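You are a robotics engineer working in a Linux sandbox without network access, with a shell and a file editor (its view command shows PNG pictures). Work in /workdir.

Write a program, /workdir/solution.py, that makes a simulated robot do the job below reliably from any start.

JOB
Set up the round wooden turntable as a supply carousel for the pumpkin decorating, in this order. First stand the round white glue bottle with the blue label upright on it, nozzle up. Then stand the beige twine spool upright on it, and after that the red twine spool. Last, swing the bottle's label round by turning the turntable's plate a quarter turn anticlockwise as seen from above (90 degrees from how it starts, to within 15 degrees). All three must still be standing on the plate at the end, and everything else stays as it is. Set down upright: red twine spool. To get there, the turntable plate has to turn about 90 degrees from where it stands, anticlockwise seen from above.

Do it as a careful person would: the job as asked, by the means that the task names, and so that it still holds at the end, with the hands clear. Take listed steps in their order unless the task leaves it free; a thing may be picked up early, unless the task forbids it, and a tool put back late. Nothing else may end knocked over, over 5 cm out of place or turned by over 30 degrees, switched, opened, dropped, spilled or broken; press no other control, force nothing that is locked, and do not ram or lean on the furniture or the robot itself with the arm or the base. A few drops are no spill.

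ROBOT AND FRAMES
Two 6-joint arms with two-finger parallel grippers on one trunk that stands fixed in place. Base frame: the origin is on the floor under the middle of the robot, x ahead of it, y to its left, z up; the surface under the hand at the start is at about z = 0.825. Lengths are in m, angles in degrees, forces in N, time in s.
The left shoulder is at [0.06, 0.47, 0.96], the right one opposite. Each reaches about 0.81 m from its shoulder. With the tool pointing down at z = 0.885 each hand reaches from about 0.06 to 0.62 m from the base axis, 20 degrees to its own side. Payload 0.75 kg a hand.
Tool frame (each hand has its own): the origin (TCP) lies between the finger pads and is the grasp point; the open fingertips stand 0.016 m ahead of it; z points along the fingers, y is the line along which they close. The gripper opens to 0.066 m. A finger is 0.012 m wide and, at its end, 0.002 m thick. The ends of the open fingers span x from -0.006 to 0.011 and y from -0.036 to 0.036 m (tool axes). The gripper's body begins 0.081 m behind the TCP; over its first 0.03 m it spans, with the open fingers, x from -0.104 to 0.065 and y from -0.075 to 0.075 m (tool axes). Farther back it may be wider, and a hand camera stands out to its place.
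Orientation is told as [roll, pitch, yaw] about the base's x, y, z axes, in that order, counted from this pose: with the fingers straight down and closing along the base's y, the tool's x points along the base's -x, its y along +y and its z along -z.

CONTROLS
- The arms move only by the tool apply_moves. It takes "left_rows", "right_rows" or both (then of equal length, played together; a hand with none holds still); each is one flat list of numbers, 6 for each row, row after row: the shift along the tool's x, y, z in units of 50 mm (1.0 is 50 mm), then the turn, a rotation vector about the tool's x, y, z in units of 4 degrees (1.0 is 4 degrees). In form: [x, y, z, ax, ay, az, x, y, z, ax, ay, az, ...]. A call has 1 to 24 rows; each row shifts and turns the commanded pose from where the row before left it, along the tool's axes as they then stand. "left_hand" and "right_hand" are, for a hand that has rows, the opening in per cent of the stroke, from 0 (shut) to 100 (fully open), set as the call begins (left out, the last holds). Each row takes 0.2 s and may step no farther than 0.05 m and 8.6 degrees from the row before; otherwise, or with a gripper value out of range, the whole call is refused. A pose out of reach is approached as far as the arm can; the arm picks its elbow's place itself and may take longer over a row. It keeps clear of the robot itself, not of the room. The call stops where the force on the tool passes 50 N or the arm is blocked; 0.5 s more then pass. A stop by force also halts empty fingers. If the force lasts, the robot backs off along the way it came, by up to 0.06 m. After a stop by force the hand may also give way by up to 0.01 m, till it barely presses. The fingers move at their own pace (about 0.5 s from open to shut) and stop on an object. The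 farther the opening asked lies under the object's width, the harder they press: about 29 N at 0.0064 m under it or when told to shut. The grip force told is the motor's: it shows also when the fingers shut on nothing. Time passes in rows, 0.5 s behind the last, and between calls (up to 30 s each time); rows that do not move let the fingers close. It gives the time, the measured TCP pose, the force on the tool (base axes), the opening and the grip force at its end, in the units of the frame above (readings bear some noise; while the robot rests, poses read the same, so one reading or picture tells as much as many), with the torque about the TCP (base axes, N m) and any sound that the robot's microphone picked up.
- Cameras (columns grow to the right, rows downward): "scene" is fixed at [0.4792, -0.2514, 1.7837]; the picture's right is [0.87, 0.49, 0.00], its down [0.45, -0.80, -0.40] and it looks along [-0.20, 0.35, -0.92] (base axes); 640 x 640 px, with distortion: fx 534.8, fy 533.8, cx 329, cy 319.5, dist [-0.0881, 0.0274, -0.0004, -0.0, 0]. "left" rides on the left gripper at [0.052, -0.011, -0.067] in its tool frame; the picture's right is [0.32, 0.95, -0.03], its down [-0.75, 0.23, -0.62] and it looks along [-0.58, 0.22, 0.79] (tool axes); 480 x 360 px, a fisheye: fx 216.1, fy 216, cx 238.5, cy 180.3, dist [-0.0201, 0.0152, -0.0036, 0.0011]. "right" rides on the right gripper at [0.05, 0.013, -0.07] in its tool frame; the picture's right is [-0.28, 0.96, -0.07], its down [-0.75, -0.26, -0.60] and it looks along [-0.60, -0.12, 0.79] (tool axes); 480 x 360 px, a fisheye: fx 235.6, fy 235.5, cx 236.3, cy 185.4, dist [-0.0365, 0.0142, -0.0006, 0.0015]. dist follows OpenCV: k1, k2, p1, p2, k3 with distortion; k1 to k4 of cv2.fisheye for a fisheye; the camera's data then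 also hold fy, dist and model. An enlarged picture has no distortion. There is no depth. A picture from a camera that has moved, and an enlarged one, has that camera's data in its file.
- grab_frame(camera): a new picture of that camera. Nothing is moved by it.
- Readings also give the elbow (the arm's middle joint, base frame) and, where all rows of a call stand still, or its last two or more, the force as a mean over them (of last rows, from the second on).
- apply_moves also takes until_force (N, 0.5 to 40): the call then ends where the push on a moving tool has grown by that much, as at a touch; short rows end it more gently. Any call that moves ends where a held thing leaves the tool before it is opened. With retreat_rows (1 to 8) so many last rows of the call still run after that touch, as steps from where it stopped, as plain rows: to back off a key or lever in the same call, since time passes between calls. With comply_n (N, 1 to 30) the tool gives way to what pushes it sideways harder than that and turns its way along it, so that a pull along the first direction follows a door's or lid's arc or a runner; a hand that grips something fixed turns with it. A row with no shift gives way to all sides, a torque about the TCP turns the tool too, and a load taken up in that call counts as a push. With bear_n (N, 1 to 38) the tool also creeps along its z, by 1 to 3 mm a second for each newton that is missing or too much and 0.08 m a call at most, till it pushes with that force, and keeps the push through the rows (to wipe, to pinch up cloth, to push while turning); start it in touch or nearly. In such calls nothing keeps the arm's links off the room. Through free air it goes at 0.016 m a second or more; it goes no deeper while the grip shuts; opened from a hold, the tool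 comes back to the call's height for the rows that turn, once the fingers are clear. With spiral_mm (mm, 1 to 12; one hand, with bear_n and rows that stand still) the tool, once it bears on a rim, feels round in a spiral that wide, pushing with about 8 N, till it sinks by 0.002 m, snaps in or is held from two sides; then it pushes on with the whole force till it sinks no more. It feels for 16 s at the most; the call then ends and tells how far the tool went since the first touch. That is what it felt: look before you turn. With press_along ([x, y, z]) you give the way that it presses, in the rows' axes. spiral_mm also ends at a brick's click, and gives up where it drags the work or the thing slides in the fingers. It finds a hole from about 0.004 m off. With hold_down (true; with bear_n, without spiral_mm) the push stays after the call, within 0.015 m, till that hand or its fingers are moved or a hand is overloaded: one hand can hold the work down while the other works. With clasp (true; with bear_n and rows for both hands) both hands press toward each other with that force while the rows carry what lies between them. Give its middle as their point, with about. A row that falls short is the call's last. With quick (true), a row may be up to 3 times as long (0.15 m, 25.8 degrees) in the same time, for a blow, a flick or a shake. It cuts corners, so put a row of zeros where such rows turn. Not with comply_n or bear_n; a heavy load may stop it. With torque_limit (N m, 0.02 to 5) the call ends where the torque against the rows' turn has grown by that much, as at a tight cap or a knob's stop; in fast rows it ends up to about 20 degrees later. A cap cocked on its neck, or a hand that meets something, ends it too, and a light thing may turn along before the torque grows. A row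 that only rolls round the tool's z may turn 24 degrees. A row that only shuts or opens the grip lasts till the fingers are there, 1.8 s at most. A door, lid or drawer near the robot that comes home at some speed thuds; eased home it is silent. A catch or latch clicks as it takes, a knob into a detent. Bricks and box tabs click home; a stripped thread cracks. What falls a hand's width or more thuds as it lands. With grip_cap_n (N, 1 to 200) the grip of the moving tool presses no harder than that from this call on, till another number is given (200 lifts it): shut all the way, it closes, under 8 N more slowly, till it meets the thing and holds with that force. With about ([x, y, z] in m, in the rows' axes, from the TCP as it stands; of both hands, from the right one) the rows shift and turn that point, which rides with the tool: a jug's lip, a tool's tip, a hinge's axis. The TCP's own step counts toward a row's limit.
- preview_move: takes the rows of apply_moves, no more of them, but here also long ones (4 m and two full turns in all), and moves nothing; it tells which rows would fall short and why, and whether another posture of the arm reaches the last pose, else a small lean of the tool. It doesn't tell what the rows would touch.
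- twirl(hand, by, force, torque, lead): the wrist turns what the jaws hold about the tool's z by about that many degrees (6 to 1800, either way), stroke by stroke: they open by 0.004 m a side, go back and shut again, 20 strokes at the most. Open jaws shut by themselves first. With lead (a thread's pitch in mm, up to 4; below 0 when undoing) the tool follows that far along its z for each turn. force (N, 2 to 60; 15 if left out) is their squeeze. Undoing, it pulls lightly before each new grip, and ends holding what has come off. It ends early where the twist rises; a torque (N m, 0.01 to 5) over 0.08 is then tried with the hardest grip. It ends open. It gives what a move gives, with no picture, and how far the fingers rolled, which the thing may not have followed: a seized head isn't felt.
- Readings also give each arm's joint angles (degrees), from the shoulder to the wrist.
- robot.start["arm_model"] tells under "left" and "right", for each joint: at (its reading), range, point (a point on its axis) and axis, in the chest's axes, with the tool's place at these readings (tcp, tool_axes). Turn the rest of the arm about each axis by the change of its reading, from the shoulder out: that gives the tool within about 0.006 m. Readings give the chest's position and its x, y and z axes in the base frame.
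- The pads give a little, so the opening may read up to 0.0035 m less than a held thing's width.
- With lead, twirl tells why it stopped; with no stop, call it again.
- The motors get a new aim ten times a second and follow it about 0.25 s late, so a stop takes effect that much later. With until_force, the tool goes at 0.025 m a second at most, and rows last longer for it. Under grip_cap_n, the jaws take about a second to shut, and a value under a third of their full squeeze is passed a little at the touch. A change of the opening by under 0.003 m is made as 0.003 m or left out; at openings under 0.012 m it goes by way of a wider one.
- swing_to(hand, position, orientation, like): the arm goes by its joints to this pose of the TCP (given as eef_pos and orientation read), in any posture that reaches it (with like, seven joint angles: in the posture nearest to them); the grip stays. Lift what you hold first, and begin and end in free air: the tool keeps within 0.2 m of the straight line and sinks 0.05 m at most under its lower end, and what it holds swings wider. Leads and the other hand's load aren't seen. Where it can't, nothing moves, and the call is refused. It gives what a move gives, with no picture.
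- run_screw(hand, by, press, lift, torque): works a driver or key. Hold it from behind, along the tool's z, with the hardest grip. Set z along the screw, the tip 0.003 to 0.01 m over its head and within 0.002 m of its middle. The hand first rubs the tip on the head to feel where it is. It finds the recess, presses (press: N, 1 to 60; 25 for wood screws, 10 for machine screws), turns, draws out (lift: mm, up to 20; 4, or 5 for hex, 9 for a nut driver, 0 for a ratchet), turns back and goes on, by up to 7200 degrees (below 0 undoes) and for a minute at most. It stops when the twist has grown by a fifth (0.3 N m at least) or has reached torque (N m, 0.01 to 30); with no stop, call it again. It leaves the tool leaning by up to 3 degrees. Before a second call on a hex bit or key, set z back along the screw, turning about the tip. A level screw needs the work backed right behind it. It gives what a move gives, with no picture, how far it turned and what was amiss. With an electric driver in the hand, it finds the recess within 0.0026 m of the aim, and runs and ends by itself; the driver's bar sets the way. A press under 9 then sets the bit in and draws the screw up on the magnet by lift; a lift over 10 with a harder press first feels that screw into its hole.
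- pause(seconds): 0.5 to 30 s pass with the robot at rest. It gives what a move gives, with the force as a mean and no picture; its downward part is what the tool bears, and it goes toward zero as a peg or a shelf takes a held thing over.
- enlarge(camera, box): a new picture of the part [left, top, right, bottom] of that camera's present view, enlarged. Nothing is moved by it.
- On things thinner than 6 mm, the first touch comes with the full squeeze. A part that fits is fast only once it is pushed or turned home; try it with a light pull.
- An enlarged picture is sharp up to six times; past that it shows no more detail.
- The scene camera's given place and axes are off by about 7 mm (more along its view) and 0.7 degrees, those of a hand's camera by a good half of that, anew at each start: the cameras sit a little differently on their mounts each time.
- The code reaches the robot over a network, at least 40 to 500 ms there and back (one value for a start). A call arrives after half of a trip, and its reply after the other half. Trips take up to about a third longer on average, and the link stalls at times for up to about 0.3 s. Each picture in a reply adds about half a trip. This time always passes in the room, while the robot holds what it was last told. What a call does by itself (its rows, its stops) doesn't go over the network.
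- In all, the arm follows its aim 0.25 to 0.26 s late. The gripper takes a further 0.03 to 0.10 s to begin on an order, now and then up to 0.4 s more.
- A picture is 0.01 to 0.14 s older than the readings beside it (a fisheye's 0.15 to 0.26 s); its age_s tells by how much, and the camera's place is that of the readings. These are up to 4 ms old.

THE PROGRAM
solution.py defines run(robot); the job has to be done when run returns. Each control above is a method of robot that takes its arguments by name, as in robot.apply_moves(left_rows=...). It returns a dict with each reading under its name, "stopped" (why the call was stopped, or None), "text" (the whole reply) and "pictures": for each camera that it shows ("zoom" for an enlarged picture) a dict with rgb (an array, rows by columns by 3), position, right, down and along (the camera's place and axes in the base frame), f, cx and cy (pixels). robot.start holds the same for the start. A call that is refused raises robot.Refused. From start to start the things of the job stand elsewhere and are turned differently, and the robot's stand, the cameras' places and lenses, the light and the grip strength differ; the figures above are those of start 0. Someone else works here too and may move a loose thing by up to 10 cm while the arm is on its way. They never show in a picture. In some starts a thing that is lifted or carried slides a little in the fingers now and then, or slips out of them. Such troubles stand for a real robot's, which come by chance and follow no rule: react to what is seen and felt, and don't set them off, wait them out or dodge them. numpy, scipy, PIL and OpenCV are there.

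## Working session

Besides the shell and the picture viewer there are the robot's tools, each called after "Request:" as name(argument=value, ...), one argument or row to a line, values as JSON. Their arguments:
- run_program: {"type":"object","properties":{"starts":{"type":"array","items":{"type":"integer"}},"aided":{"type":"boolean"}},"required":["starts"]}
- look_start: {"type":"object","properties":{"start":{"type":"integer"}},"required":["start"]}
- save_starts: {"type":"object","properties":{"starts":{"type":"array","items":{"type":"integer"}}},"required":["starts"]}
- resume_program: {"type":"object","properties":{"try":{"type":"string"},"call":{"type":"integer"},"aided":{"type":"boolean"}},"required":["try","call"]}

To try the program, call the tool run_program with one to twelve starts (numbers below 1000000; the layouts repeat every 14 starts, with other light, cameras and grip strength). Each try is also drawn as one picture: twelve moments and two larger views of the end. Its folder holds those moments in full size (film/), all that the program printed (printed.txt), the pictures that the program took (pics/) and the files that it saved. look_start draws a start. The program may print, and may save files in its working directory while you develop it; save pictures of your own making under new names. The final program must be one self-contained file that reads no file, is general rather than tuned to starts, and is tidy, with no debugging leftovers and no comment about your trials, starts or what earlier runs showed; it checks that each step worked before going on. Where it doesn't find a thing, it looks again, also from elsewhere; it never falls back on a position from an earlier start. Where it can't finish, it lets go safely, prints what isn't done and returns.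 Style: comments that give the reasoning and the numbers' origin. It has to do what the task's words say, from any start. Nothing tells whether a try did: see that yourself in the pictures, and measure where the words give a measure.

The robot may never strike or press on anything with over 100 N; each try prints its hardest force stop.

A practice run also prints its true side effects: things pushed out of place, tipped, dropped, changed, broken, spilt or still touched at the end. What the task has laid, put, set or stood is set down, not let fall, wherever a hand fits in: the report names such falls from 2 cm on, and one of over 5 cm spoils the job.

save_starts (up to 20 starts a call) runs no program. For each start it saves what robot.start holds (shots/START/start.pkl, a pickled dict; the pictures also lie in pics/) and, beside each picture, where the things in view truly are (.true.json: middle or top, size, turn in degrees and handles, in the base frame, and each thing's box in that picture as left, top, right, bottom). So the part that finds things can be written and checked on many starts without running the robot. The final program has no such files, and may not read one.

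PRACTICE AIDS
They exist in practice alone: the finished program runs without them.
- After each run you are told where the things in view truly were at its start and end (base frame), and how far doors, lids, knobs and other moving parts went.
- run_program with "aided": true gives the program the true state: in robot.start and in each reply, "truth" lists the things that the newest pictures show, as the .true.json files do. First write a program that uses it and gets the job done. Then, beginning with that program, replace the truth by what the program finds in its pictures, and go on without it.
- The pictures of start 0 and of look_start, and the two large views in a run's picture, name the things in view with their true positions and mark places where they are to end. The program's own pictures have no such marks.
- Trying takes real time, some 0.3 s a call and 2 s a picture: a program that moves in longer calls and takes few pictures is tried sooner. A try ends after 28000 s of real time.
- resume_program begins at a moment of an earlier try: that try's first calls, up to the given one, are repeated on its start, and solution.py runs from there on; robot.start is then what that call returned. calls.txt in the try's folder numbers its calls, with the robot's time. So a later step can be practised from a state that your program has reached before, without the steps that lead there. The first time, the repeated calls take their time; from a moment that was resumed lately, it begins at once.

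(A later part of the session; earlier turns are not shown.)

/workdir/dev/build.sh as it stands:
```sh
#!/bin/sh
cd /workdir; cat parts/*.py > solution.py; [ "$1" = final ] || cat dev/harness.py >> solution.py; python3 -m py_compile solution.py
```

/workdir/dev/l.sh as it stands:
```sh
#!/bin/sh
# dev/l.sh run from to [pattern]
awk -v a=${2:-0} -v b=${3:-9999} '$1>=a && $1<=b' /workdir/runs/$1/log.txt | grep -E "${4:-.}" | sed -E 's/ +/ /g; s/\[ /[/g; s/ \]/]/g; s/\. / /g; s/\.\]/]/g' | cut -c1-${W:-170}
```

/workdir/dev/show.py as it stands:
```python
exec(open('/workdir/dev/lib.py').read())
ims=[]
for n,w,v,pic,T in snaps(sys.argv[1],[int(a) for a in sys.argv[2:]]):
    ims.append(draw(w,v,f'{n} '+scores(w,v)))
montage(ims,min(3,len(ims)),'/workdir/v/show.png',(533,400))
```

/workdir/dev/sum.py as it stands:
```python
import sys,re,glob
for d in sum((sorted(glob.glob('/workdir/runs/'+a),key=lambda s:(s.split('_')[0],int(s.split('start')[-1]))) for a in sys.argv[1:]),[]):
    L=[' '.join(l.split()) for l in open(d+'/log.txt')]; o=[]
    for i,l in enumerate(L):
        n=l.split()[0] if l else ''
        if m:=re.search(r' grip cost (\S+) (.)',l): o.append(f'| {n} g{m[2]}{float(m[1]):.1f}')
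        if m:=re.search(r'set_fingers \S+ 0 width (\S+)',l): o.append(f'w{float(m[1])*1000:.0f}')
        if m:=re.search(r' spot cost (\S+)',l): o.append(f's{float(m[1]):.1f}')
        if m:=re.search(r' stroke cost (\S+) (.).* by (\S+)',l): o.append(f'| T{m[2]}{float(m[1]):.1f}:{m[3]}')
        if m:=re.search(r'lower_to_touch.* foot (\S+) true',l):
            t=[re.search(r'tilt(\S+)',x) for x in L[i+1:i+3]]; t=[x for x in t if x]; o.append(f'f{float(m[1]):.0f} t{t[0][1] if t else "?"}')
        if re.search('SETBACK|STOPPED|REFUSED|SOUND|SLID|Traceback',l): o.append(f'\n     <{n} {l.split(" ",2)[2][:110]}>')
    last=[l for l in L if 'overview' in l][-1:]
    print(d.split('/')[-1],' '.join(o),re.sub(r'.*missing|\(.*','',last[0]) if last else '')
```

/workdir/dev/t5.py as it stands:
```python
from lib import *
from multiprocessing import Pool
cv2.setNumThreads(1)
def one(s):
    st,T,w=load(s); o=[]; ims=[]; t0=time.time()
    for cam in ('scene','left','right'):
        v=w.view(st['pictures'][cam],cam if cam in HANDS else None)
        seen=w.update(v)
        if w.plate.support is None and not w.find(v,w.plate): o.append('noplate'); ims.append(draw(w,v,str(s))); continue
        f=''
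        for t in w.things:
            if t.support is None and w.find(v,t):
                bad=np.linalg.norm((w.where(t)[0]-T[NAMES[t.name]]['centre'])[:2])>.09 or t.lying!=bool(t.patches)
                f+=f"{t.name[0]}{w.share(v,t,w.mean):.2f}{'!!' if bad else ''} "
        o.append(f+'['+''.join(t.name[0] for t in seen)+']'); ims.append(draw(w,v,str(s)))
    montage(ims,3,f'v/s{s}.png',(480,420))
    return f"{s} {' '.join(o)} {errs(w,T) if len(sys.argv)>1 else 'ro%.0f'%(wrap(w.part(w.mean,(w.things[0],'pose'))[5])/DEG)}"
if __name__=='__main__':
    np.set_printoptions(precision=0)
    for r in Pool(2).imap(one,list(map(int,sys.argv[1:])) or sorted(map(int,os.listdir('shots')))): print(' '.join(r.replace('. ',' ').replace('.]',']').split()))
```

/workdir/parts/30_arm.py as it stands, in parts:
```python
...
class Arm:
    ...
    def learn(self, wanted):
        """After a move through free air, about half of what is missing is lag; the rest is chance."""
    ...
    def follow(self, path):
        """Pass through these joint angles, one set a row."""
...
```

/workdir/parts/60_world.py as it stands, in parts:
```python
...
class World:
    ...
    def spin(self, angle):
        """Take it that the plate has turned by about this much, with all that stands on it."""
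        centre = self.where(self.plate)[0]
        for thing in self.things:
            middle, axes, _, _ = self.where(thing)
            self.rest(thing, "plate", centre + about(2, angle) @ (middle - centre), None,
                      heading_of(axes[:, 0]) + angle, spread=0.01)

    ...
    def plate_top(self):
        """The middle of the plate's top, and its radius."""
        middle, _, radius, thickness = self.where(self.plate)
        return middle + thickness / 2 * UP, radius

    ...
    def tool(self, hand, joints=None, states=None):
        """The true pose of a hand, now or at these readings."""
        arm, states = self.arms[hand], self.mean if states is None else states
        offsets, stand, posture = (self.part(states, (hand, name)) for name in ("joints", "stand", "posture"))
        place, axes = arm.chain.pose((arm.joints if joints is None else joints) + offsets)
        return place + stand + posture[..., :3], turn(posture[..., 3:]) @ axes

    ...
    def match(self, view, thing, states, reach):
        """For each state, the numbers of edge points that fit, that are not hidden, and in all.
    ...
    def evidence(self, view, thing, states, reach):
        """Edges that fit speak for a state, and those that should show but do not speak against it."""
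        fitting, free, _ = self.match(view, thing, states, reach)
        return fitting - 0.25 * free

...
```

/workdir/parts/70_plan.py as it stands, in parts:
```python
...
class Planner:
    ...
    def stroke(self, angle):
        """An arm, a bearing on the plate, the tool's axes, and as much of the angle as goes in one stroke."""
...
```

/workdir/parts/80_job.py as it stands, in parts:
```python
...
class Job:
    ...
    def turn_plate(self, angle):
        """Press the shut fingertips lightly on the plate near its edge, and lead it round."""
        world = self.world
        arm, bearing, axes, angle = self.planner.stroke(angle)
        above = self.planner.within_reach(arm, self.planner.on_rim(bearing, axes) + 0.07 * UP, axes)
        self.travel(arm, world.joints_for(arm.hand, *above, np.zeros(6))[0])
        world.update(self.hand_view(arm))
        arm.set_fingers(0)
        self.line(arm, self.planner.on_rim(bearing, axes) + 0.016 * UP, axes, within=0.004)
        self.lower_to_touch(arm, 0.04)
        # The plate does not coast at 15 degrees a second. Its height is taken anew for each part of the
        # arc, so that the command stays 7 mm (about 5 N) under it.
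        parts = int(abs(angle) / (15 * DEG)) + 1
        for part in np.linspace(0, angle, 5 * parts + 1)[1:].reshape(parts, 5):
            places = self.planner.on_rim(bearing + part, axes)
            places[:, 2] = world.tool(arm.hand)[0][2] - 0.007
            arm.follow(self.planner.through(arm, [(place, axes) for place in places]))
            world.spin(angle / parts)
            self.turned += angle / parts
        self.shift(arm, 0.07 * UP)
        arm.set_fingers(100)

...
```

```bash
cd /workdir && cat > dev/f.sh <<'EOF'
#!/bin/sh
W=400 /workdir/dev/l.sh "$@" | sed -E '/update/s/tur:te\[[^]]*\]//; /update/s/(glu|bei|red):[tp]L?e?\[[^]]*\]//g; s/ q\[[^]]*\]//; s/ +/ /g' | cut -c1-150
EOF
chmod +x dev/f.sh; dev/l.sh 011_start12 46 70; python3 dev/show.py 011_start12 51 55 59 60 63 64 65
```

```text
 47 87.1 update right [0.98 - 0.80 0.59] tur:te[-1 -3.6 -7.4] bei:pe[-6.7 -7.6 19.3] red:te[-0.1 -3.5 -7.3] 
 48 89.5 line right [367.7 -230.4 919] d[-0.2 0.2 -0.3] F[-9.6 -8.1 1.1] q[36.7 -1.9 127 7.2 24.8 -10.8] 
 50 90.6 update right [0.06 - 0.57 0.50] bei:pe[-5.6 -8.6 12.8] red:te[1.7 -2.9 -13.1] 
 51 92.6 set_fingers right 0 width 0.0477 
 52 94.5 line right [365.4 -233.9 1002.1] d[-0 1.3 0.3] F[1.4 0.9 -10] q[36.7 -9.4 117.9 5 41.1 -8.4] 
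 52 94.5 put_down beige spool
 54 95.6 follow_slide 0.69->0.69 bei:re[-4.7 -6.5 5.9] tilt0.7/1 in[7.9 -0 24.6 0 -150.4] w0.0477 
 54 95.6 update right [0.79 0.95 0.67 -] tur:te[-0.5 -5.2 -12.5] glu:pe[-1.6 -4.4 -10.2] 
 54 95.6 spot cost 0.00 off[-0 -95.5 0] axis[0 0 1] 
 55 98.5 swing right q[47.6 9 99.7 -1.5 41.5 2.8] d[-0.1 0.2 -0.2 0.1 0.3 -0.1] 
 56 98.5 update scene [1.00 1.00 - 1.00] tur:te[-0.7 -5.2 -12.3] glu:pe[-1.7 -4.3 -10.2] red:te[2.5 -3 -11.9] 
 58 100.6 follow_slide 0.70->0.70 bei:re[-2.3 -6.3 6.7] tilt0.4/1 in[7.9 0 24.6 0 -150.4] w0.0473 
 58 100.6 update right [0.57 0.99 0.68 -0.03] tur:te[-0.1 -4.3 -10.2] glu:pe[-0.9 -3.6 -8.5] 
 61 104.9 line right [390.3 -119.6 941.6] d[6.4 1.8 14.1] F[10.6 6.4 27.5] q[46.8 9.4 103.2 -1.4 35.2 2.6] 
 63 106.6 lower_to_touch [397.4 -117.5 955] F[5.2 5.1 29.8] foot 29.8 true [0.879, 0.979] [0.395, -0.016, 0.879] 
 65 107.8 follow_slide 0.71->0.71 bei:re[-1.3 -2.2 4.8] tilt3.2/0 in[7.9 0 24.6 0 -150.4] w0.0472 
 65 107.8 update right [0.92 0.82 0.69 -] tur:te[-0.8 -4 -8.6] glu:pe[2.2 3.2 -7.2] 
 66 110.3 set_fingers right 100 width 0.0661 
 67 112.1 line right [370.5 -147.5 1000.9] d[0.3 -0.3 0.9] F[2 1.3 -9.1] q[46.8 0.2 105.3 -1.6 45 2.9] 
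 68 116.6 swing right q[-24.7 -22.9 104.7 -0.5 97.4 0.4] d[-0.1 -0.2 -0 0 0.3 0] 
 69 116.6 update scene [0.99 1.00 0.62 1.00] tur:te[-2.9 -5 -8.7] glu:pe[-1 -2.5 -7.5] bei:pe[0.9 -6.4 -27.5] red:te[-0.5 -4.4 -8.5] 
 69 116.6 overview missing [] turned 5.5 true 5.3 
 69 116.6 pick_up red spool
 70 121.7 swing left q[34.3 14.7 69.4 0.8 76.2 -4.5] d[-0.1 -0.2 0.1 -0.1 0 -0] 
```

View /workdir/v/show.png

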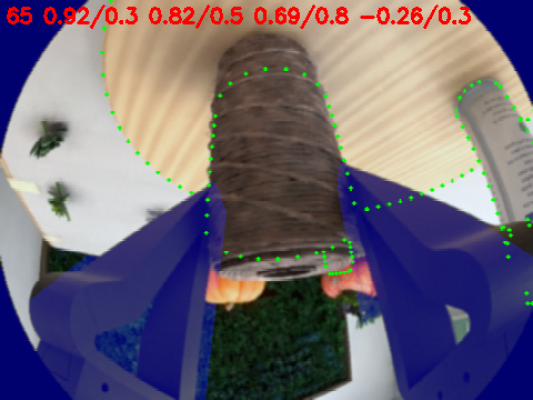

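```bash
cd /workdir && dev/l.sh 011_start12 0 46 'find|update' | grep -E 'bei' | sed -E 's/(tur|glu|red):[tp]L?e?\[[^]]*\]//g'; python3 dev/crop.py 2 011_start12:5,38,41,44,47
```

```text
 5 11.7 find scene True [1.00 0.91 0.88 -] bei:pe[-10.2 0.6 34.8] 
 8 20.5 update left [0.55 0.91 0.80 -]   bei:pe[-3.7 3.2 41.3] 
 24 47.6 update scene [0.99 0.79 0.86 1.00]  bei:pe[-3.1 3.1 38.7]  
 38 70.1 update scene [0.99 1.00 0.86 1.00]   bei:pe[-6.3 5 39.6]  
 41 76.9 update right [0.46 - 0.84 0.93] bei:pe[-8.4 0.7 31.6]  
 44 83.6 update right [0.72 - 0.62 0.79]  bei:pe[-10.2 -8.4 23.5]  
```

View /workdir/v/show.png

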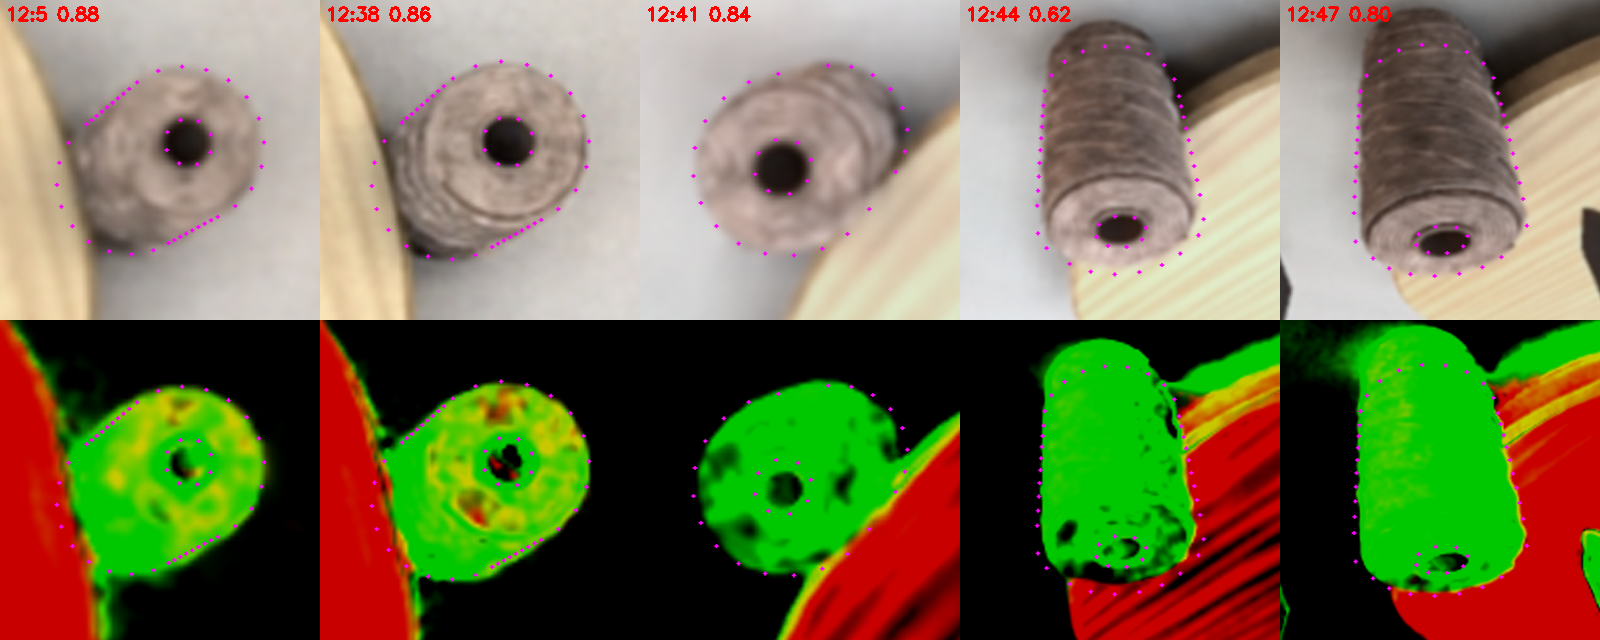

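```bash
cd /workdir && grep -n "def find_supply" -A52 parts/60_world.py && grep -n "def line" -A12 parts/80_job.py
```

```text
389:    def find_supply(self, view, thing):
390-        """Try the thing standing and lying wherever its colour shows, and take the best match."""
391-        centre, _, plate_radius, _ = self.where(self.plate)
392-        radius, slender = self.part(self.mean, (thing, "size"))
393-        found = []
394-        for support, lying, away in itertools.product(("table", "plate"), (False, True), range(1 + bool(thing.patches))):
395-            height = self.height(support) + radius * (1 if lying else slender / 2)
396-            zone = (0, plate_radius) if support == "plate" else (plate_radius, 0.55)
397-            places = self.places_with(view, "blue" if thing.patches else thing.colour, height, *zone)
398-            if thing.patches and support == "plate":  # against the wood the white bottle itself stands out
399-                places = np.vstack([places, self.places_with(view, "pale", height, 0, 0.7 * plate_radius)])
400-            if len(places):
401-                self.rest(thing, support, centre, 0.0 if lying else None)
402-                found.append((*self.try_at(view, thing, places, away * np.pi), support, lying))
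403-        if not found:
404-            return False
405-        _, state, support, lying = max(found, key=lambda match: match[0])
406-        pose = self.part(state, (thing, "pose"))
407-        self.rest(thing, support, pose, pose[3] if lying else None, pose[5])
408-        return self.share(view, thing, state, in_view=0.65) is not None and self.settle(view, thing, state, self.FOUND)
409-
410-    def places_with(self, view, colour, height, nearest, farthest):
411-        """The places, 8 mm apart and this far from the plate's middle, where the picture has the colour."""
412-        shown = cv2.erode(view.maps[colour] * view.maps["open"], np.ones((3, 3))) > 0.5
413-        places = self.on_plane(view, np.argwhere(shown)[:, ::-1], height)[:, :2]
414-        places = np.unique((places / 0.008).round(), axis=0) * 0.008
415-        off = np.linalg.norm(places - self.where(self.plate)[0][:2], axis=1)
416-        return places[(off >= nearest) & (off < farthest)]
417-
418-    def try_at(self, view, thing, places, facing):
419-        """The best score and state, from these places, with the label about `facing` off the camera."""
420-        # A try is x, y, heading, roll, radius and slenderness.
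421-        slots = np.r_[self.slots[thing, "pose"][[0, 1, 3, 5]], self.slots[thing, "size"]]
422-        headings = np.arange(0, 360, 12 if thing.patches else 25) * DEG if thing.lying else [0]
423-        rolls = facing + np.array([-55, 0, 55] if thing.patches else [0]) * DEG
424-        tries = self.random.permutation([[*place, *angles] for place, *angles in itertools.product(places, headings, rolls)])
425-        states = np.tile(self.mean, (min(len(tries), 5000), 1))
426-        states[:, slots[:4]] = tries[:len(states)]
427-        states[:, slots[3]] += heading_of(self.relative(view, thing, states)[0])
428-        for reach in (0.012, 0.008, 0.006, 0.004, 0.003, 0.002, 0.002):
429-            unlikely = ((states[:, slots[4:]] - self.mean[slots[4:]]) / thing.guess[1]) ** 2
430-            scores = self.evidence(view, thing, states, reach) - unlikely.sum(1) / 2
431-            states = np.repeat(states[np.argsort(-scores)[:15]], 20, axis=0)
432-            steps = 0.35 * reach * np.array([1, 1, 20 * thing.lying, 70, 0.3, 70 * thing.guess[1, 1] / 0.3])
433-            states[1:, slots] += self.random.normal(size=(len(states) - 1, 6)) * steps
434-        return scores.max(), states[0]
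435-
436-
73:    def line(self, arm, place, axes, within=0.003):
74-        """Go straight there, at 7.5 cm a second, and make up for what is missing; return what still is."""
75-        for _ in range(3):
76-            path = self.planner.through(arm, between(self.world.tool(arm.hand), (place, axes), 0.015, 4 * DEG))
77-            arm.follow(path)
78-            arm.learn(path[-1])
79-            missing = place - self.world.tool(arm.hand)[0]
80-            if np.linalg.norm(missing) < within:
81-                break
82-        return missing
83-
84-    def shift(self, arm, step):
85-        """Move the tool roughly by this step."""
```

```bash
cd /workdir && python3 - <<'EOF'
p='parts/60_world.py'; s=open(p).read()
s=s.replace('''        for reach in (0.012, 0.008, 0.006, 0.004, 0.003, 0.002, 0.002):
            unlikely = ((states[:, slots[4:]] - self.mean[slots[4:]]) / thing.guess[1]) ** 2
            scores = self.evidence(view, thing, states, reach) - unlikely.sum(1) / 2
''','''        top, plate_radius = self.plate_top()
        for reach in (0.012, 0.008, 0.006, 0.004, 0.003, 0.002, 0.002):
            unlikely = ((states[:, slots[4:]] - self.mean[slots[4:]]) / thing.guess[1]) ** 2
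            scores = self.evidence(view, thing, states, reach) - unlikely.sum(1) / 2
            # One picture hardly tells heights apart, but a thing must be on its own side of the plate's edge.
            beyond = np.linalg.norm(states[:, slots[:2]] - top[:2], axis=1) - plate_radius
            scores[(beyond if thing.support == "table" else -beyond) < states[:, slots[4]] / 2] = -np.inf
''')
s=s.replace('''        if not found:
            return False
        _, state, support, lying = max(found, key=lambda match: match[0])
''','''        score, state, support, lying = max(found, key=lambda match: match[0])
        if score <= 0:
            return False
''').replace('''        found = []
        for support, lying, away''','''        found = [(0, None, None, None)]
        for support, lying, away''')
open(p,'w').write(s)
p='parts/80_job.py'; s=open(p).read()
s=s.replace('''            arm.follow(path)
            arm.learn(path[-1])
            missing = place - self.world.tool(arm.hand)[0]
            if np.linalg.norm(missing) < within:
                break
''','''            arm.follow(path)
            missing = place - self.world.tool(arm.hand)[0]
            if np.linalg.norm(missing) > 0.009:  # more than lag: something is in the way
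                break
            arm.learn(path[-1])
            if np.linalg.norm(missing) < within:
                break
''')
s=s.replace('''        arm, bearing, axes, angle = self.planner.stroke(angle)
''','''        follows = 0.95  # the arm trails and the fingertips creep, so the plate stays a little behind
        arm, bearing, axes, angle = self.planner.stroke(angle / follows)
''').replace('''            world.spin(angle / parts)
            self.turned += angle / parts
''','''            world.spin(follows * angle / parts)
            self.turned += follows * angle / parts
''')
open(p,'w').write(s)
p='dev/t5.py'; s=open(p).read()
s=s.replace("or t.lying!=bool(t.patches)","or t.lying!=bool(t.patches) or t.support!='table'")
open(p,'w').write(s)
EOF
OMP_NUM_THREADS=1 python3 dev/t5.py > v/t5.txt; grep -c . v/t5.txt; grep '!!' v/t5.txt; grep -oE 'b[01]\.[0-9]+' v/t5.txt | sort | head -5 | xargs; dev/build.sh
```

```text
60
1 g0.65!! b0.92 r1.00 [] [tbr] [tb] ro-74
b0.72 b0.79 b0.81 b0.82 b0.82
```

Request:
run_program(
  starts=[12,14,15,16,17,18,19,20,21,22,23,24],
  aided=true,
)

```text
start 12: the program ran to its end; ended at 252 s after 153 calls; force stops 0; side effects: none; picture: runs/012_start12/film.png
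truly, at the start (base frame, m): craft glue bottle middle [0.474, 0.209, 0.859], turned -91.0 degrees; turntable top [0.394, -0.016, 0.879], turned -2.0 degrees; jute twine spool middle [0.375, -0.222, 0.884], turned 103.0 degrees; red twine spool middle [0.639, 0.202, 0.884], turned 97.0 degrees; turntable plate middle [0.394, -0.016, 0.869], turned to 0.0 degrees (shut 0.0, open 360.0); glue tip cap middle [0.551, 0.208, 0.859], turned -91.0 degrees; green senecio sprig middle [0.552, 0.317, 0.844], turned -119.0 degrees; houseleek rosette middle [0.566, -0.257, 0.854], turned -142.0 degrees; green senecio sprig middle [0.623, 0.353, 0.847], turned -91.0 degrees; watch chain sprig middle [0.629, 0.37, 0.854], turned -91.0 degrees
truly, at the end (base frame, m): craft glue bottle middle [0.371, 0.079, 0.96], turned 0.0 degrees; turntable top [0.394, -0.016, 0.879], turned 87.0 degrees; jute twine spool middle [0.331, -0.092, 0.929], turned -140.0 degrees; red twine spool middle [0.488, -0.033, 0.929], turned 150.0 degrees; turntable plate middle [0.394, -0.016, 0.869], turned to 88.7 degrees (shut 0.0, open 360.0); watch chain sprig middle [0.571, 0.46, 0.841], turned -144.0 degrees; bronze graptosedum sprig middle [0.659, 0.591, 0.858], turned -91.0 degrees
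truly, parts that move: turntable plate turns from 0 (shut) to 360 (open) degrees: 0 at the start, -5.6 to 88.8 on the way, 88.7 at the end
Setback: the left arm stopped: stopped in row 10 (left hand): the held thing left the tool; the commanded pose is now the measured one.
Done: all three stand on the plate, which is turned by 89 degrees.

start 14: the program ran to its end; ended at 243 s after 124 calls; force stops 0; side effects: none; picture: runs/012_start14/film.png
truly, at the start (base frame, m): craft glue bottle middle [0.457, 0.268, 0.849], turned -89.0 degrees; turntable top [0.359, 0.067, 0.868], turned 19.0 degrees; jute twine spool middle [0.331, -0.136, 0.872], turned -45.0 degrees; red twine spool middle [0.644, 0.245, 0.872], turned 83.0 degrees; turntable plate middle [0.359, 0.067, 0.858], turned to 0.0 degrees (shut 0.0, open 360.0); houseleek rosette middle [0.544, -0.114, 0.845], turned -95.0 degrees; glue tip cap middle [0.532, 0.27, 0.849], turned -89.0 degrees; green senecio sprig middle [0.509, 0.426, 0.835], turned -85.0 degrees; green senecio sprig middle [0.598, 0.416, 0.838], turned -89.0 degrees; watch chain sprig middle [0.604, 0.433, 0.845], turned -88.0 degrees; green senecio sprig middle [0.647, 0.346, 0.835], turned -74.0 degrees; green senecio sprig middle [0.63, 0.404, 0.836], turned -89.0 degrees; green aeonium rosette middle [0.716, -0.181, 0.848], turned -126.0 degrees; lilac graptoveria rosette middle [0.723, -0.01, 0.846], turned -79.0 degrees; watch chain sprig middle [0.519, 0.548, 0.832], turned -120.0 degrees; green senecio sprig middle [0.65, 0.449, 0.842], turned -89.0 degrees
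truly, at the end (base frame, m): craft glue bottle middle [0.358, 0.157, 0.948], turned -53.0 degrees; turntable top [0.359, 0.067, 0.868], turned 109.0 degrees; jute twine spool middle [0.435, 0.024, 0.915], turned 50.0 degrees; red twine spool middle [0.291, 0.031, 0.915], turned 143.0 degrees; turntable plate middle [0.359, 0.067, 0.858], turned to 89.7 degrees (shut 0.0, open 360.0); watch chain sprig middle [0.519, 0.548, 0.832], turned -120.0 degrees; green senecio sprig middle [0.509, 0.426, 0.835], turned -85.0 degrees; glue tip cap middle [0.358, 0.157, 1.024], turned -53.0 degrees; watch chain sprig middle [0.604, 0.433, 0.845], turned -88.0 degrees; green senecio sprig middle [0.598, 0.416, 0.838], turned -89.0 degrees; watch chain sprig middle [0.633, 0.494, 0.835], turned -88.0 degrees; pink sedum tip middle [0.635, 0.512, 0.84], turned -89.0 degrees
truly, parts that move: turntable plate turns from 0 (shut) to 360 (open) degrees: 0 at the start, -0.9 to 89.7 on the way, 89.7 at the end
Done: all three stand on the plate, which is turned by 90 degrees.

start 15: the program ran to its end; ended at 185 s after 126 calls; force stops 0; side effects: none; picture: runs/012_start15/film.png
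truly, at the start (base frame, m): craft glue bottle middle [0.449, 0.307, 0.842], turned -90.0 degrees; turntable top [0.401, 0.093, 0.861], turned -69.0 degrees; jute twine spool middle [0.373, -0.143, 0.867], turned -32.0 degrees; red twine spool middle [0.647, 0.286, 0.867], turned 46.0 degrees; turntable plate middle [0.401, 0.093, 0.851], turned to 0.0 degrees (shut 0.0, open 360.0); houseleek rosette middle [0.546, -0.14, 0.837], turned -70.0 degrees; glue tip cap middle [0.523, 0.307, 0.842], turned -90.0 degrees; green senecio sprig middle [0.544, 0.414, 0.828], turned -113.0 degrees; green aeonium rosette middle [0.647, -0.106, 0.841], turned -45.0 degrees; green senecio sprig middle [0.59, 0.45, 0.83], turned -90.0 degrees; watch chain sprig middle [0.596, 0.467, 0.837], turned -89.0 degrees; green senecio sprig middle [0.622, 0.438, 0.828], turned -89.0 degrees
truly, at the end (base frame, m): craft glue bottle middle [0.404, 0.195, 0.94], turned -36.0 degrees; turntable top [0.401, 0.093, 0.861], turned 20.0 degrees; jute twine spool middle [0.476, 0.046, 0.911], turned 60.0 degrees; red twine spool middle [0.323, 0.048, 0.911], turned 113.0 degrees; turntable plate middle [0.401, 0.093, 0.851], turned to 88.9 degrees (shut 0.0, open 360.0); watch chain sprig middle [0.527, 0.571, 0.825], turned -79.0 degrees; glue tip cap middle [0.404, 0.195, 1.015], turned -36.0 degrees; green senecio sprig middle [0.544, 0.414, 0.828], turned -113.0 degrees; purple aeonium rosette middle [0.544, 0.787, 0.847], turned -90.0 degrees; watch chain sprig middle [0.596, 0.467, 0.837], turned -89.0 degrees; green senecio sprig middle [0.59, 0.45, 0.83], turned -90.0 degrees; bronze graptosedum sprig middle [0.62, 0.684, 0.841], turned -90.0 degrees; watch chain sprig middle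 [0.626, 0.527, 0.828], turned -89.0 degrees; pink sedum tip middle [0.628, 0.545, 0.833], turned -90.0 degrees; finger jade sprig middle [0.636, 0.607, 0.829], turned -89.0 degrees
truly, parts that move: turntable plate turns from 0 (shut) to 360 (open) degrees: 0 at the start, -1.4 to 88.9 on the way, 88.9 at the end
Done: all three stand on the plate, which is turned by 89 degrees.

start 16: the program ran to its end; ended at 202 s after 125 calls; force stops 0; side effects: none; picture: runs/012_start16/film.png
truly, at the start (base frame, m): craft glue bottle middle [0.532, 0.131, 0.829], turned -95.0 degrees; turntable top [0.455, -0.071, 0.844], turned 167.0 degrees; jute twine spool middle [0.402, -0.248, 0.854], turned -45.0 degrees; red twine spool middle [0.667, 0.157, 0.854], turned 102.0 degrees; turntable plate middle [0.455, -0.071, 0.835], turned to -0.0 degrees (shut 0.0, open 360.0); glue tip cap middle [0.606, 0.124, 0.829], turned -95.0 degrees; green senecio sprig middle [0.613, 0.276, 0.816], turned -61.0 degrees; houseleek rosette middle [0.641, -0.269, 0.825], turned -71.0 degrees; green senecio sprig middle [0.685, 0.259, 0.818], turned -95.0 degrees; watch chain sprig middle [0.693, 0.275, 0.826], turned -95.0 degrees; green senecio sprig middle [0.715, 0.244, 0.816], turned -95.0 degrees
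truly, at the end (base frame, m): craft glue bottle middle [0.455, 0.015, 0.922], turned -44.0 degrees; turntable top [0.455, -0.071, 0.844], turned -102.0 degrees; jute twine spool middle [0.523, -0.104, 0.892], turned 64.0 degrees; red twine spool middle [0.388, -0.108, 0.892], turned 167.0 degrees; turntable plate middle [0.455, -0.071, 0.835], turned to 90.6 degrees (shut 0.0, open 360.0)
truly, parts that move: turntable plate turns from 0 (shut) to 360 (open) degrees: -0 at the start, -2 to 90.7 on the way, 90.6 at the end
Done: all three stand on the plate, which is turned by 91 degrees.

start 17: the program ran to its end; ended at 189 s after 126 calls; force stops 0; side effects: none; picture: runs/012_start17/film.png
truly, at the start (base frame, m): craft glue bottle middle [0.472, 0.311, 0.822], turned -87.0 degrees; turntable top [0.374, 0.095, 0.839], turned -108.0 degrees; jute twine spool middle [0.457, -0.144, 0.847], turned 94.0 degrees; red twine spool middle [0.631, 0.273, 0.847], turned 40.0 degrees; turntable plate middle [0.374, 0.095, 0.83], turned to -0.0 degrees (shut 0.0, open 360.0); glue tip cap middle [0.546, 0.315, 0.822], turned -87.0 degrees; green senecio sprig middle [0.542, 0.412, 0.809], turned -74.0 degrees; houseleek rosette middle [0.565, -0.139, 0.818], turned -81.0 degrees; green senecio sprig middle [0.605, 0.459, 0.811], turned -87.0 degrees; green senecio sprig middle [0.655, 0.391, 0.809], turned -86.0 degrees; watch chain sprig middle [0.611, 0.475, 0.818], turned -87.0 degrees
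truly, at the end (base frame, m): craft glue bottle middle [0.377, 0.183, 0.917], turned -38.0 degrees; turntable top [0.374, 0.095, 0.839], turned -18.0 degrees; jute twine spool middle [0.447, 0.055, 0.887], turned -145.0 degrees; red twine spool middle [0.301, 0.056, 0.887], turned 108.0 degrees; turntable plate middle [0.374, 0.095, 0.83], turned to 89.3 degrees (shut 0.0, open 360.0); watch chain sprig middle [0.532, 0.559, 0.805], turned -124.0 degrees; glue tip cap middle [0.377, 0.183, 0.991], turned -38.0 degrees; green senecio sprig middle [0.542, 0.412, 0.809], turned -74.0 degrees
truly, parts that move: turntable plate turns from 0 (shut) to 360 (open) degrees: -0 at the start, -1.3 to 90 on the way, 89.3 at the end
Done: all three stand on the plate, which is turned by 89 degrees.

start 18: the program ran to its end; ended at 197 s after 129 calls; force stops 0; side effects: none; picture: runs/012_start18/film.png
truly, at the start (base frame, m): craft glue bottle middle [0.483, 0.306, 0.737], turned -84.0 degrees; turntable top [0.45, 0.107, 0.751], turned -103.0 degrees; jute twine spool middle [0.476, -0.08, 0.756], turned 163.0 degrees; red twine spool middle [0.646, 0.292, 0.756], turned -123.0 degrees; turntable plate middle [0.45, 0.107, 0.743], turned to 0.0 degrees (shut 0.0, open 360.0); glue tip cap middle [0.549, 0.313, 0.737], turned -84.0 degrees; green senecio sprig middle [0.56, 0.432, 0.725], turned -84.0 degrees; green senecio sprig middle [0.595, 0.445, 0.727], turned -84.0 degrees; watch chain sprig middle [0.599, 0.46, 0.733], turned -84.0 degrees; green senecio sprig middle [0.654, 0.364, 0.725], turned -91.0 degrees; green senecio sprig middle [0.624, 0.437, 0.725], turned -84.0 degrees; watch chain sprig middle [0.531, 0.523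, 0.722], turned -100.0 degrees; houseleek rosette middle [0.602, -0.067, 0.733], turned -128.0 degrees; green senecio sprig middle [0.638, 0.478, 0.73], turned -84.0 degrees; green senecio sprig middle [0.653, 0.446, 0.726], turned -84.0 degrees; watch chain sprig middle [0.62, 0.516, 0.725], turned -84.0 degrees
truly, at the end (base frame, m): craft glue bottle middle [0.45, 0.192, 0.82], turned -35.0 degrees; turntable top [0.451, 0.107, 0.751], turned -12.0 degrees; jute twine spool middle [0.514, 0.072, 0.791], turned -91.0 degrees; red twine spool middle [0.387, 0.069, 0.791], turned -53.0 degrees; turntable plate middle [0.451, 0.107, 0.743], turned to 90.5 degrees (shut 0.0, open 360.0)
truly, parts that move: turntable plate turns from 0 (shut) to 360 (open) degrees: 0 at the start, -2.2 to 91.6 on the way, 90.5 at the end
Done: all three stand on the plate, which is turned by 90 degrees.

start 19: the program ran to its end; ended at 228 s after 122 calls; force stops 0; side effects: none; picture: runs/012_start19/film.png
truly, at the start (base frame, m): craft glue bottle middle [0.49, 0.243, 0.84], turned -87.0 degrees; turntable top [0.421, 0.036, 0.86], turned 100.0 degrees; jute twine spool middle [0.384, -0.188, 0.864], turned 79.0 degrees; red twine spool middle [0.616, 0.272, 0.864], turned -95.0 degrees; turntable plate middle [0.421, 0.036, 0.85], turned to -0.0 degrees (shut 0.0, open 360.0); glue tip cap middle [0.564, 0.247, 0.84], turned -87.0 degrees; green senecio sprig middle [0.554, 0.344, 0.827], turned -58.0 degrees; houseleek rosette middle [0.582, -0.185, 0.836], turned -64.0 degrees; green senecio sprig middle [0.624, 0.392, 0.829], turned -87.0 degrees; watch chain sprig middle [0.63, 0.41, 0.836], turned -87.0 degrees; green senecio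 sprig middle [0.657, 0.382, 0.827], turned -87.0 degrees; green senecio sprig middle [0.692, 0.301, 0.827], turned -77.0 degrees; watch chain sprig middle [0.552, 0.504, 0.824], turned -94.0 degrees; green senecio sprig middle [0.675, 0.427, 0.833], turned -87.0 degrees; watch chain sprig middle [0.657, 0.471, 0.827], turned -87.0 degrees; green senecio sprig middle [0.69, 0.391, 0.829], turned -87.0 degrees
truly, at the end (base frame, m): craft glue bottle middle [0.424, 0.126, 0.939], turned -39.0 degrees; turntable top [0.421, 0.036, 0.86], turned -169.0 degrees; jute twine spool middle [0.501, -0.006, 0.907], turned -176.0 degrees; red twine spool middle [0.346, -0.008, 0.907], turned -30.0 degrees; turntable plate middle [0.421, 0.036, 0.85], turned to 91.0 degrees (shut 0.0, open 360.0); watch chain sprig middle [0.552, 0.504, 0.824], turned -94.0 degrees; purple aeonium rosette middle [0.564, 0.726, 0.845], turned -87.0 degrees
truly, parts that move: turntable plate turns from 0 (shut) to 360 (open) degrees: -0 at the start, -0.4 to 91.3 on the way, 91 at the end
Done: all three stand on the plate, which is turned by 91 degrees.

start 20: the program ran to its end; ended at 189 s after 125 calls; force stops 0; side effects: none; picture: runs/012_start20/film.png
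truly, at the start (base frame, m): craft glue bottle middle [0.474, 0.274, 0.75], turned -85.0 degrees; turntable top [0.418, 0.076, 0.764], turned 91.0 degrees; jute twine spool middle [0.359, -0.115, 0.771], turned 132.0 degrees; red twine spool middle [0.627, 0.255, 0.771], turned 14.0 degrees; turntable plate middle [0.418, 0.076, 0.756], turned to 0.0 degrees (shut 0.0, open 360.0); glue tip cap middle [0.541, 0.28, 0.75], turned -85.0 degrees; green senecio sprig middle [0.559, 0.351, 0.737], turned -79.0 degrees; watch chain sprig middle [0.594, 0.429, 0.746], turned -85.0 degrees; green senecio sprig middle [0.59, 0.413, 0.74], turned -85.0 degrees; green senecio sprig middle [0.619, 0.405, 0.738], turned -85.0 degrees; green senecio sprig middle [0.634, 0.446, 0.743], turned -85.0 degrees; watch chain sprig middle [0.616, 0.485, 0.737], turned -85.0 degrees; houseleek rosette middle [0.631, -0.095, 0.745], turned -32.0 degrees; watch chain sprig middle [0.566, 0.503, 0.734], turned -85.0 degrees; green senecio sprig middle [0.649, 0.414, 0.739], turned -85.0 degrees; green senecio sprig middle [0.671, 0.317, 0.737], turned -81.0 degrees
truly, at the end (base frame, m): craft glue bottle middle [0.425, 0.159, 0.835], turned -39.0 degrees; turntable top [0.418, 0.076, 0.764], turned 177.0 degrees; jute twine spool middle [0.479, 0.035, 0.807], turned -140.0 degrees; red twine spool middle [0.352, 0.043, 0.807], turned 82.0 degrees; turntable plate middle [0.418, 0.076, 0.756], turned to 86.5 degrees (shut 0.0, open 360.0)
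truly, parts that move: turntable plate turns from 0 (shut) to 360 (open) degrees: 0 at the start, -2 to 87.2 on the way, 86.5 at the end
Done: all three stand on the plate, which is turned by 87 degrees.

start 21: the program ran to its end; ended at 199 s after 127 calls; force stops 0; side effects: none; picture: runs/012_start21/film.png
truly, at the start (base frame, m): craft glue bottle middle [0.488, 0.261, 0.767], turned -88.0 degrees; turntable top [0.422, 0.073, 0.783], turned -88.0 degrees; jute twine spool middle [0.425, -0.119, 0.79], turned 149.0 degrees; red twine spool middle [0.647, 0.247, 0.79], turned 115.0 degrees; turntable plate middle [0.422, 0.073, 0.774], turned to 0.0 degrees (shut 0.0, open 360.0); glue tip cap middle [0.556, 0.263, 0.767], turned -88.0 degrees; green senecio sprig middle [0.537, 0.432, 0.754], turned -109.0 degrees; green senecio sprig middle [0.614, 0.396, 0.756], turned -88.0 degrees; watch chain sprig middle [0.62, 0.411, 0.763], turned -88.0 degrees; houseleek rosette middle [0.608, -0.035, 0.762], turned -79.0 degrees; green senecio sprig middle [0.643, 0.385, 0.754], turned -88.0 degrees; green senecio sprig middle [0.659, 0.318, 0.754], turned -64.0 degrees; green senecio sprig middle [0.661, 0.426, 0.76], turned -88.0 degrees; watch chain sprig middle [0.595, 0.489, 0.751], turned -88.0 degrees; watch chain sprig middle [0.646, 0.467, 0.754], turned -88.0 degrees; green senecio sprig middle [0.674, 0.393, 0.756], turned -88.0 degrees
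truly, at the end (base frame, m): craft glue bottle middle [0.425, 0.156, 0.856], turned -36.0 degrees; turntable top [0.422, 0.073, 0.783], turned 3.0 degrees; jute twine spool middle [0.492, 0.036, 0.828], turned -109.0 degrees; red twine spool middle [0.356, 0.034, 0.828], turned -170.0 degrees; turntable plate middle [0.422, 0.073, 0.774], turned to 90.6 degrees (shut 0.0, open 360.0)
truly, parts that move: turntable plate turns from 0 (shut) to 360 (open) degrees: 0 at the start, -2 to 91.3 on the way, 90.6 at the end
Done: all three stand on the plate, which is turned by 91 degrees.

start 22: the program ran to its end; ended at 221 s after 133 calls; force stops 0; side effects: none; picture: runs/012_start22/film.png
truly, at the start (base frame, m): craft glue bottle middle [0.481, 0.197, 0.833], turned -93.0 degrees; turntable top [0.419, -0.026, 0.847], turned 15.0 degrees; jute twine spool middle [0.344, -0.193, 0.857], turned -164.0 degrees; red twine spool middle [0.652, 0.161, 0.857], turned 134.0 degrees; turntable plate middle [0.419, -0.026, 0.838], turned to 0.0 degrees (shut 0.0, open 360.0); glue tip cap middle [0.555, 0.193, 0.833], turned -93.0 degrees; houseleek rosette middle [0.604, -0.203, 0.828], turned -118.0 degrees; green senecio sprig middle [0.549, 0.333, 0.819], turned -123.0 degrees
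truly, at the end (base frame, m): craft glue bottle middle [0.431, 0.059, 0.925], turned -51.0 degrees; turntable top [0.419, -0.026, 0.847], turned 105.0 degrees; jute twine spool middle [0.341, -0.048, 0.895], turned -64.0 degrees; red twine spool middle [0.481, -0.08, 0.895], turned -173.0 degrees; turntable plate middle [0.419, -0.026, 0.838], turned to 89.5 degrees (shut 0.0, open 360.0)
truly, parts that move: turntable plate turns from 0 (shut) to 360 (open) degrees: 0 at the start, -2.4 to 90.1 on the way, 89.5 at the end
Done: all three stand on the plate, which is turned by 90 degrees.

start 23: the program ran to its end; ended at 210 s after 130 calls; force stops 0; side effects: none; picture: runs/012_start23/film.png
truly, at the start (base frame, m): craft glue bottle middle [0.488, 0.255, 0.768], turned -94.0 degrees; turntable top [0.353, 0.099, 0.785], turned -90.0 degrees; jute twine spool middle [0.324, -0.126, 0.791], turned -34.0 degrees; red twine spool middle [0.702, 0.202, 0.791], turned -2.0 degrees; turntable plate middle [0.353, 0.099, 0.776], turned to -0.0 degrees (shut 0.0, open 360.0); glue tip cap middle [0.555, 0.251, 0.768], turned -94.0 degrees; green senecio sprig middle [0.574, 0.347, 0.755], turned -107.0 degrees; houseleek rosette middle [0.5, -0.102, 0.764], turned -92.0 degrees; watch chain sprig middle [0.631, 0.389, 0.764], turned -93.0 degrees; green senecio sprig middle [0.625, 0.374, 0.758], turned -94.0 degrees; green senecio sprig middle [0.652, 0.361, 0.756], turned -94.0 degrees; watch chain sprig middle [0.583, 0.487, 0.752], turned -46.0 degrees; green senecio sprig middle [0.674, 0.4, 0.761], turned -94.0 degrees; watch chain sprig middle [0.663, 0.442, 0.755], turned -93.0 degrees; green senecio sprig middle [0.679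, 0.3, 0.755], turned -111.0 degrees; green senecio sprig middle [0.683, 0.366, 0.757], turned -94.0 degrees
truly, at the end (base frame, m): craft glue bottle middle [0.35, 0.18, 0.856], turned -48.0 degrees; turntable top [0.353, 0.099, 0.785], turned -1.0 degrees; jute twine spool middle [0.426, 0.061, 0.829], turned 72.0 degrees; red twine spool middle [0.288, 0.056, 0.829], turned 63.0 degrees; turntable plate middle [0.353, 0.099, 0.776], turned to 89.5 degrees (shut 0.0, open 360.0); glue tip cap middle [0.35, 0.18, 0.924], turned -48.0 degrees
truly, parts that move: turntable plate turns from 0 (shut) to 360 (open) degrees: -0 at the start, -3.5 to 90 on the way, 89.5 at the end
Done: all three stand on the plate, which is turned by 89 degrees.

start 24: the program ran to its end; ended at 227 s after 127 calls; force stops 0; side effects: none; picture: runs/012_start24/film.png
truly, at the start (base frame, m): craft glue bottle middle [0.509, 0.221, 0.832], turned -86.0 degrees; turntable top [0.401, 0.004, 0.852], turned -90.0 degrees; jute twine spool middle [0.497, -0.211, 0.858], turned -137.0 degrees; red twine spool middle [0.674, 0.216, 0.858], turned -75.0 degrees; turntable plate middle [0.401, 0.004, 0.842], turned to 0.0 degrees (shut 0.0, open 360.0); glue tip cap middle [0.583, 0.226, 0.832], turned -86.0 degrees
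truly, at the end (base frame, m): craft glue bottle middle [0.405, 0.094, 0.93], turned -50.0 degrees; turntable top [0.401, 0.004, 0.852], turned 1.0 degrees; jute twine spool middle [0.322, -0.042, 0.901], turned -27.0 degrees; red twine spool middle [0.481, -0.036, 0.901], turned -27.0 degrees; turntable plate middle [0.401, 0.004, 0.842], turned to 90.1 degrees (shut 0.0, open 360.0); watch chain sprig middle [0.592, 0.496, 0.816], turned -58.0 degrees
truly, parts that move: turntable plate turns from 0 (shut) to 360 (open) degrees: 0 at the start, -3.4 to 90.1 on the way, 90.1 at the end
Done: all three stand on the plate, which is turned by 90 degrees.
```

```bash
cd /workdir && python3 dev/sum.py '012*'
```

```text
012_start12 | 8 gl1.2 w45 s0.1 
     <22 STOPPED apply_moves stopped in row 10 (left hand): the held thing left the tool; the commanded pose is now the> 
     <22 SOUND thud> 
     <22 SETBACK swing the left arm stopped: stopped in row 10 (left hand): the held thing left the tool; the commanded> w0 | 31 gl2.9 w46 s0.1 f0 t0.5/1 | 66 gr0.5 w48 s0.0 f-1 t1.6/1 | 101 gl0.3 w48 s0.0 f1 t0.7/0 | Tl0.0:99 w0  [] turned 88.7 true 88.7
012_start14 | 8 gl0.4 w45 s0.0 f4 t0.5/1 | 41 gr0.1 w44 s0.0 f2 t0.7/0 | 74 gl0.1 w42 s0.0 f9 t5.8/6 
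     <98 follow_slide 0.71->0.87 SLID red:le[-3. 1.6 5.4] tilt5.8/6 in[ 10.3 0.5 18.6 -0.1 -154.3] w0.0422> | Tr0.1:94 w0  [] turned 90.0 true 89.7
012_start15 | 8 gl0.8 w46 
     <21 follow_slide 0.72->0.93 SLID glu:le[2.7 2.6 7.1] tilt89.3/90 in[ 3.9 -0.6 4.8 -1.1 -105.9] w0.0457> s0.1 f-6 t0.3/0 | 43 gr0.2 w47 s0.0 f2 t0.7/0 | 76 gl0.3 w47 s0.0 f0 t0.3/0 | Tr0.1:95 w0  [] turned 89.3 true 88.9
012_start16 | 8 gl2.3 w44 s0.3 f1 t0.2/1 | 42 gr0.1 w43 s0.0 f2 t1.1/1 | 74 gl0.1 w44 
     <87 follow_slide 0.53->0.90 SLID red:le[-7.3 -1.7 3.2] tilt0.2/0 in[ 20.6 0.1 31.9 0.5 -145. ] w0.0437> s0.0 f-1 t0.7/0 | Tr0.2:95 w0  [] turned 91.1 true 90.6
012_start17 | 9 gl0.8 w46 s0.4 f3 t0.9/1 | 43 gr0.1 w44 s0.0 f1 t0.4/0 | 76 gl0.1 w44 s0.0 f1 t0.7/0 | Tr0.3:95 w0  [] turned 89.5 true 89.3
012_start18 | 8 gl1.5 w39 s0.8 f5 t0.2/0 | 43 gr0.0 w39 s0.0 f0 t0.6/1 | 76 gl0.1 w38 s0.0 f1 t0.5/0 | Tr0.1:96 w0  [] turned 90.2 true 90.5
012_start19 | 8 gl1.9 w45 s0.2 f3 t0.4/2 | 41 gr0.1 w42 s0.0 f0 t0.7/0 | 73 gl0.1 w41 
     <86 follow_slide 0.48->0.94 SLID red:le[0.7 0.7 2.5] tilt1.3/0 in[ 30.1 -0.1 46.7 0.1 -146.1] w0.0416> s0.0 f4 t0.8/1 | Tr0.0:94 w0  [] turned 90.9 true 91.0
012_start20 | 8 gl1.7 w41 s0.3 f2 t0.7/1 | 42 gr0.1 w42 s0.0 f-1 t0.7/0 | 74 gl0.1 w40 s0.0 f-2 t0.3/0 | Tr0.4:95 w0  [] turned 86.6 true 86.5
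012_start21 | 8 gl1.9 w42 s0.2 f-0 t0.7/1 | 43 gr0.1 w42 
     <56 follow_slide 0.48->0.95 SLID bei:re[3.9 0.8 4.5] tilt2.0/1 in[ 16.8 -0.3 32.5 -0.8 -156.8] w0.0423> s0.0 
     <60 follow_slide 0.68->0.95 SLID bei:re[ 4. -0.6 3.9] tilt1.4/1 in[ 17.6 -0.5 36.3 -0.5 -158.4] w0.0423> f2 t0.8/0 | 75 gl0.1 w44 s0.0 
     <92 follow_slide 0.73->0.91 SLID red:le[1. 0.6 2.9] tilt3.4/1 in[ 10.2 -0.3 19.2 -0.7 -158.2] w0.0423> f3 t0.7/1 | Tr0.2:96 w0  [] turned 90.7 true 90.6 
012_start22 | 8 gl1.1 w45 s0.0 f-8 t0.4/2 | 44 gr0.3 w44 s0.1 
     <61 follow_slide 0.67->0.93 SLID bei:re[1.3 5.8 2.3] tilt0.6/1 in[ 8.1 -0.7 15.4 -0.1 -154.9] w0.0444> f0 t0.8/0 
     <69 follow_slide 0.73->0.90 SLID bei:re[ 1.3 6.7 -8.1] tilt0.8/0 in[ 12.4 -0.7 23.6 -0.5 -153.4] w0.0444> | 76 gl0.2 w45 
     <89 follow_slide 0.56->0.98 SLID red:le[-4.6 9.6 -1. ] tilt1.0/0 in[ 8.9 3.2 15.8 -1.3 -149.4] w0.045> s0.0 f2 t1.4/2 | Tr0.6:94 w0  [] turned 89.7 true 89.5
012_start23 | 8 gl0.5 w41 s0.0 f2 t0.4/2 | 42 gr0.1 w41 s0.0 f1 t0.3/1 | 75 gl1.3 w41 s0.3 f0 t1.3/2 | Tr1.8:97 w0  [] turned 89.2 true 89.5
012_start24 | 8 gl0.8 w45 s0.4 f3 t0.1/1 | 42 gr0.1 w43 s0.0 f3 t0.4/3 | 74 gl0.1 w43 s0.1 f-0 t0.5/0 | Tr0.0:96 w0  [] turned 90.4 true 90.1
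```

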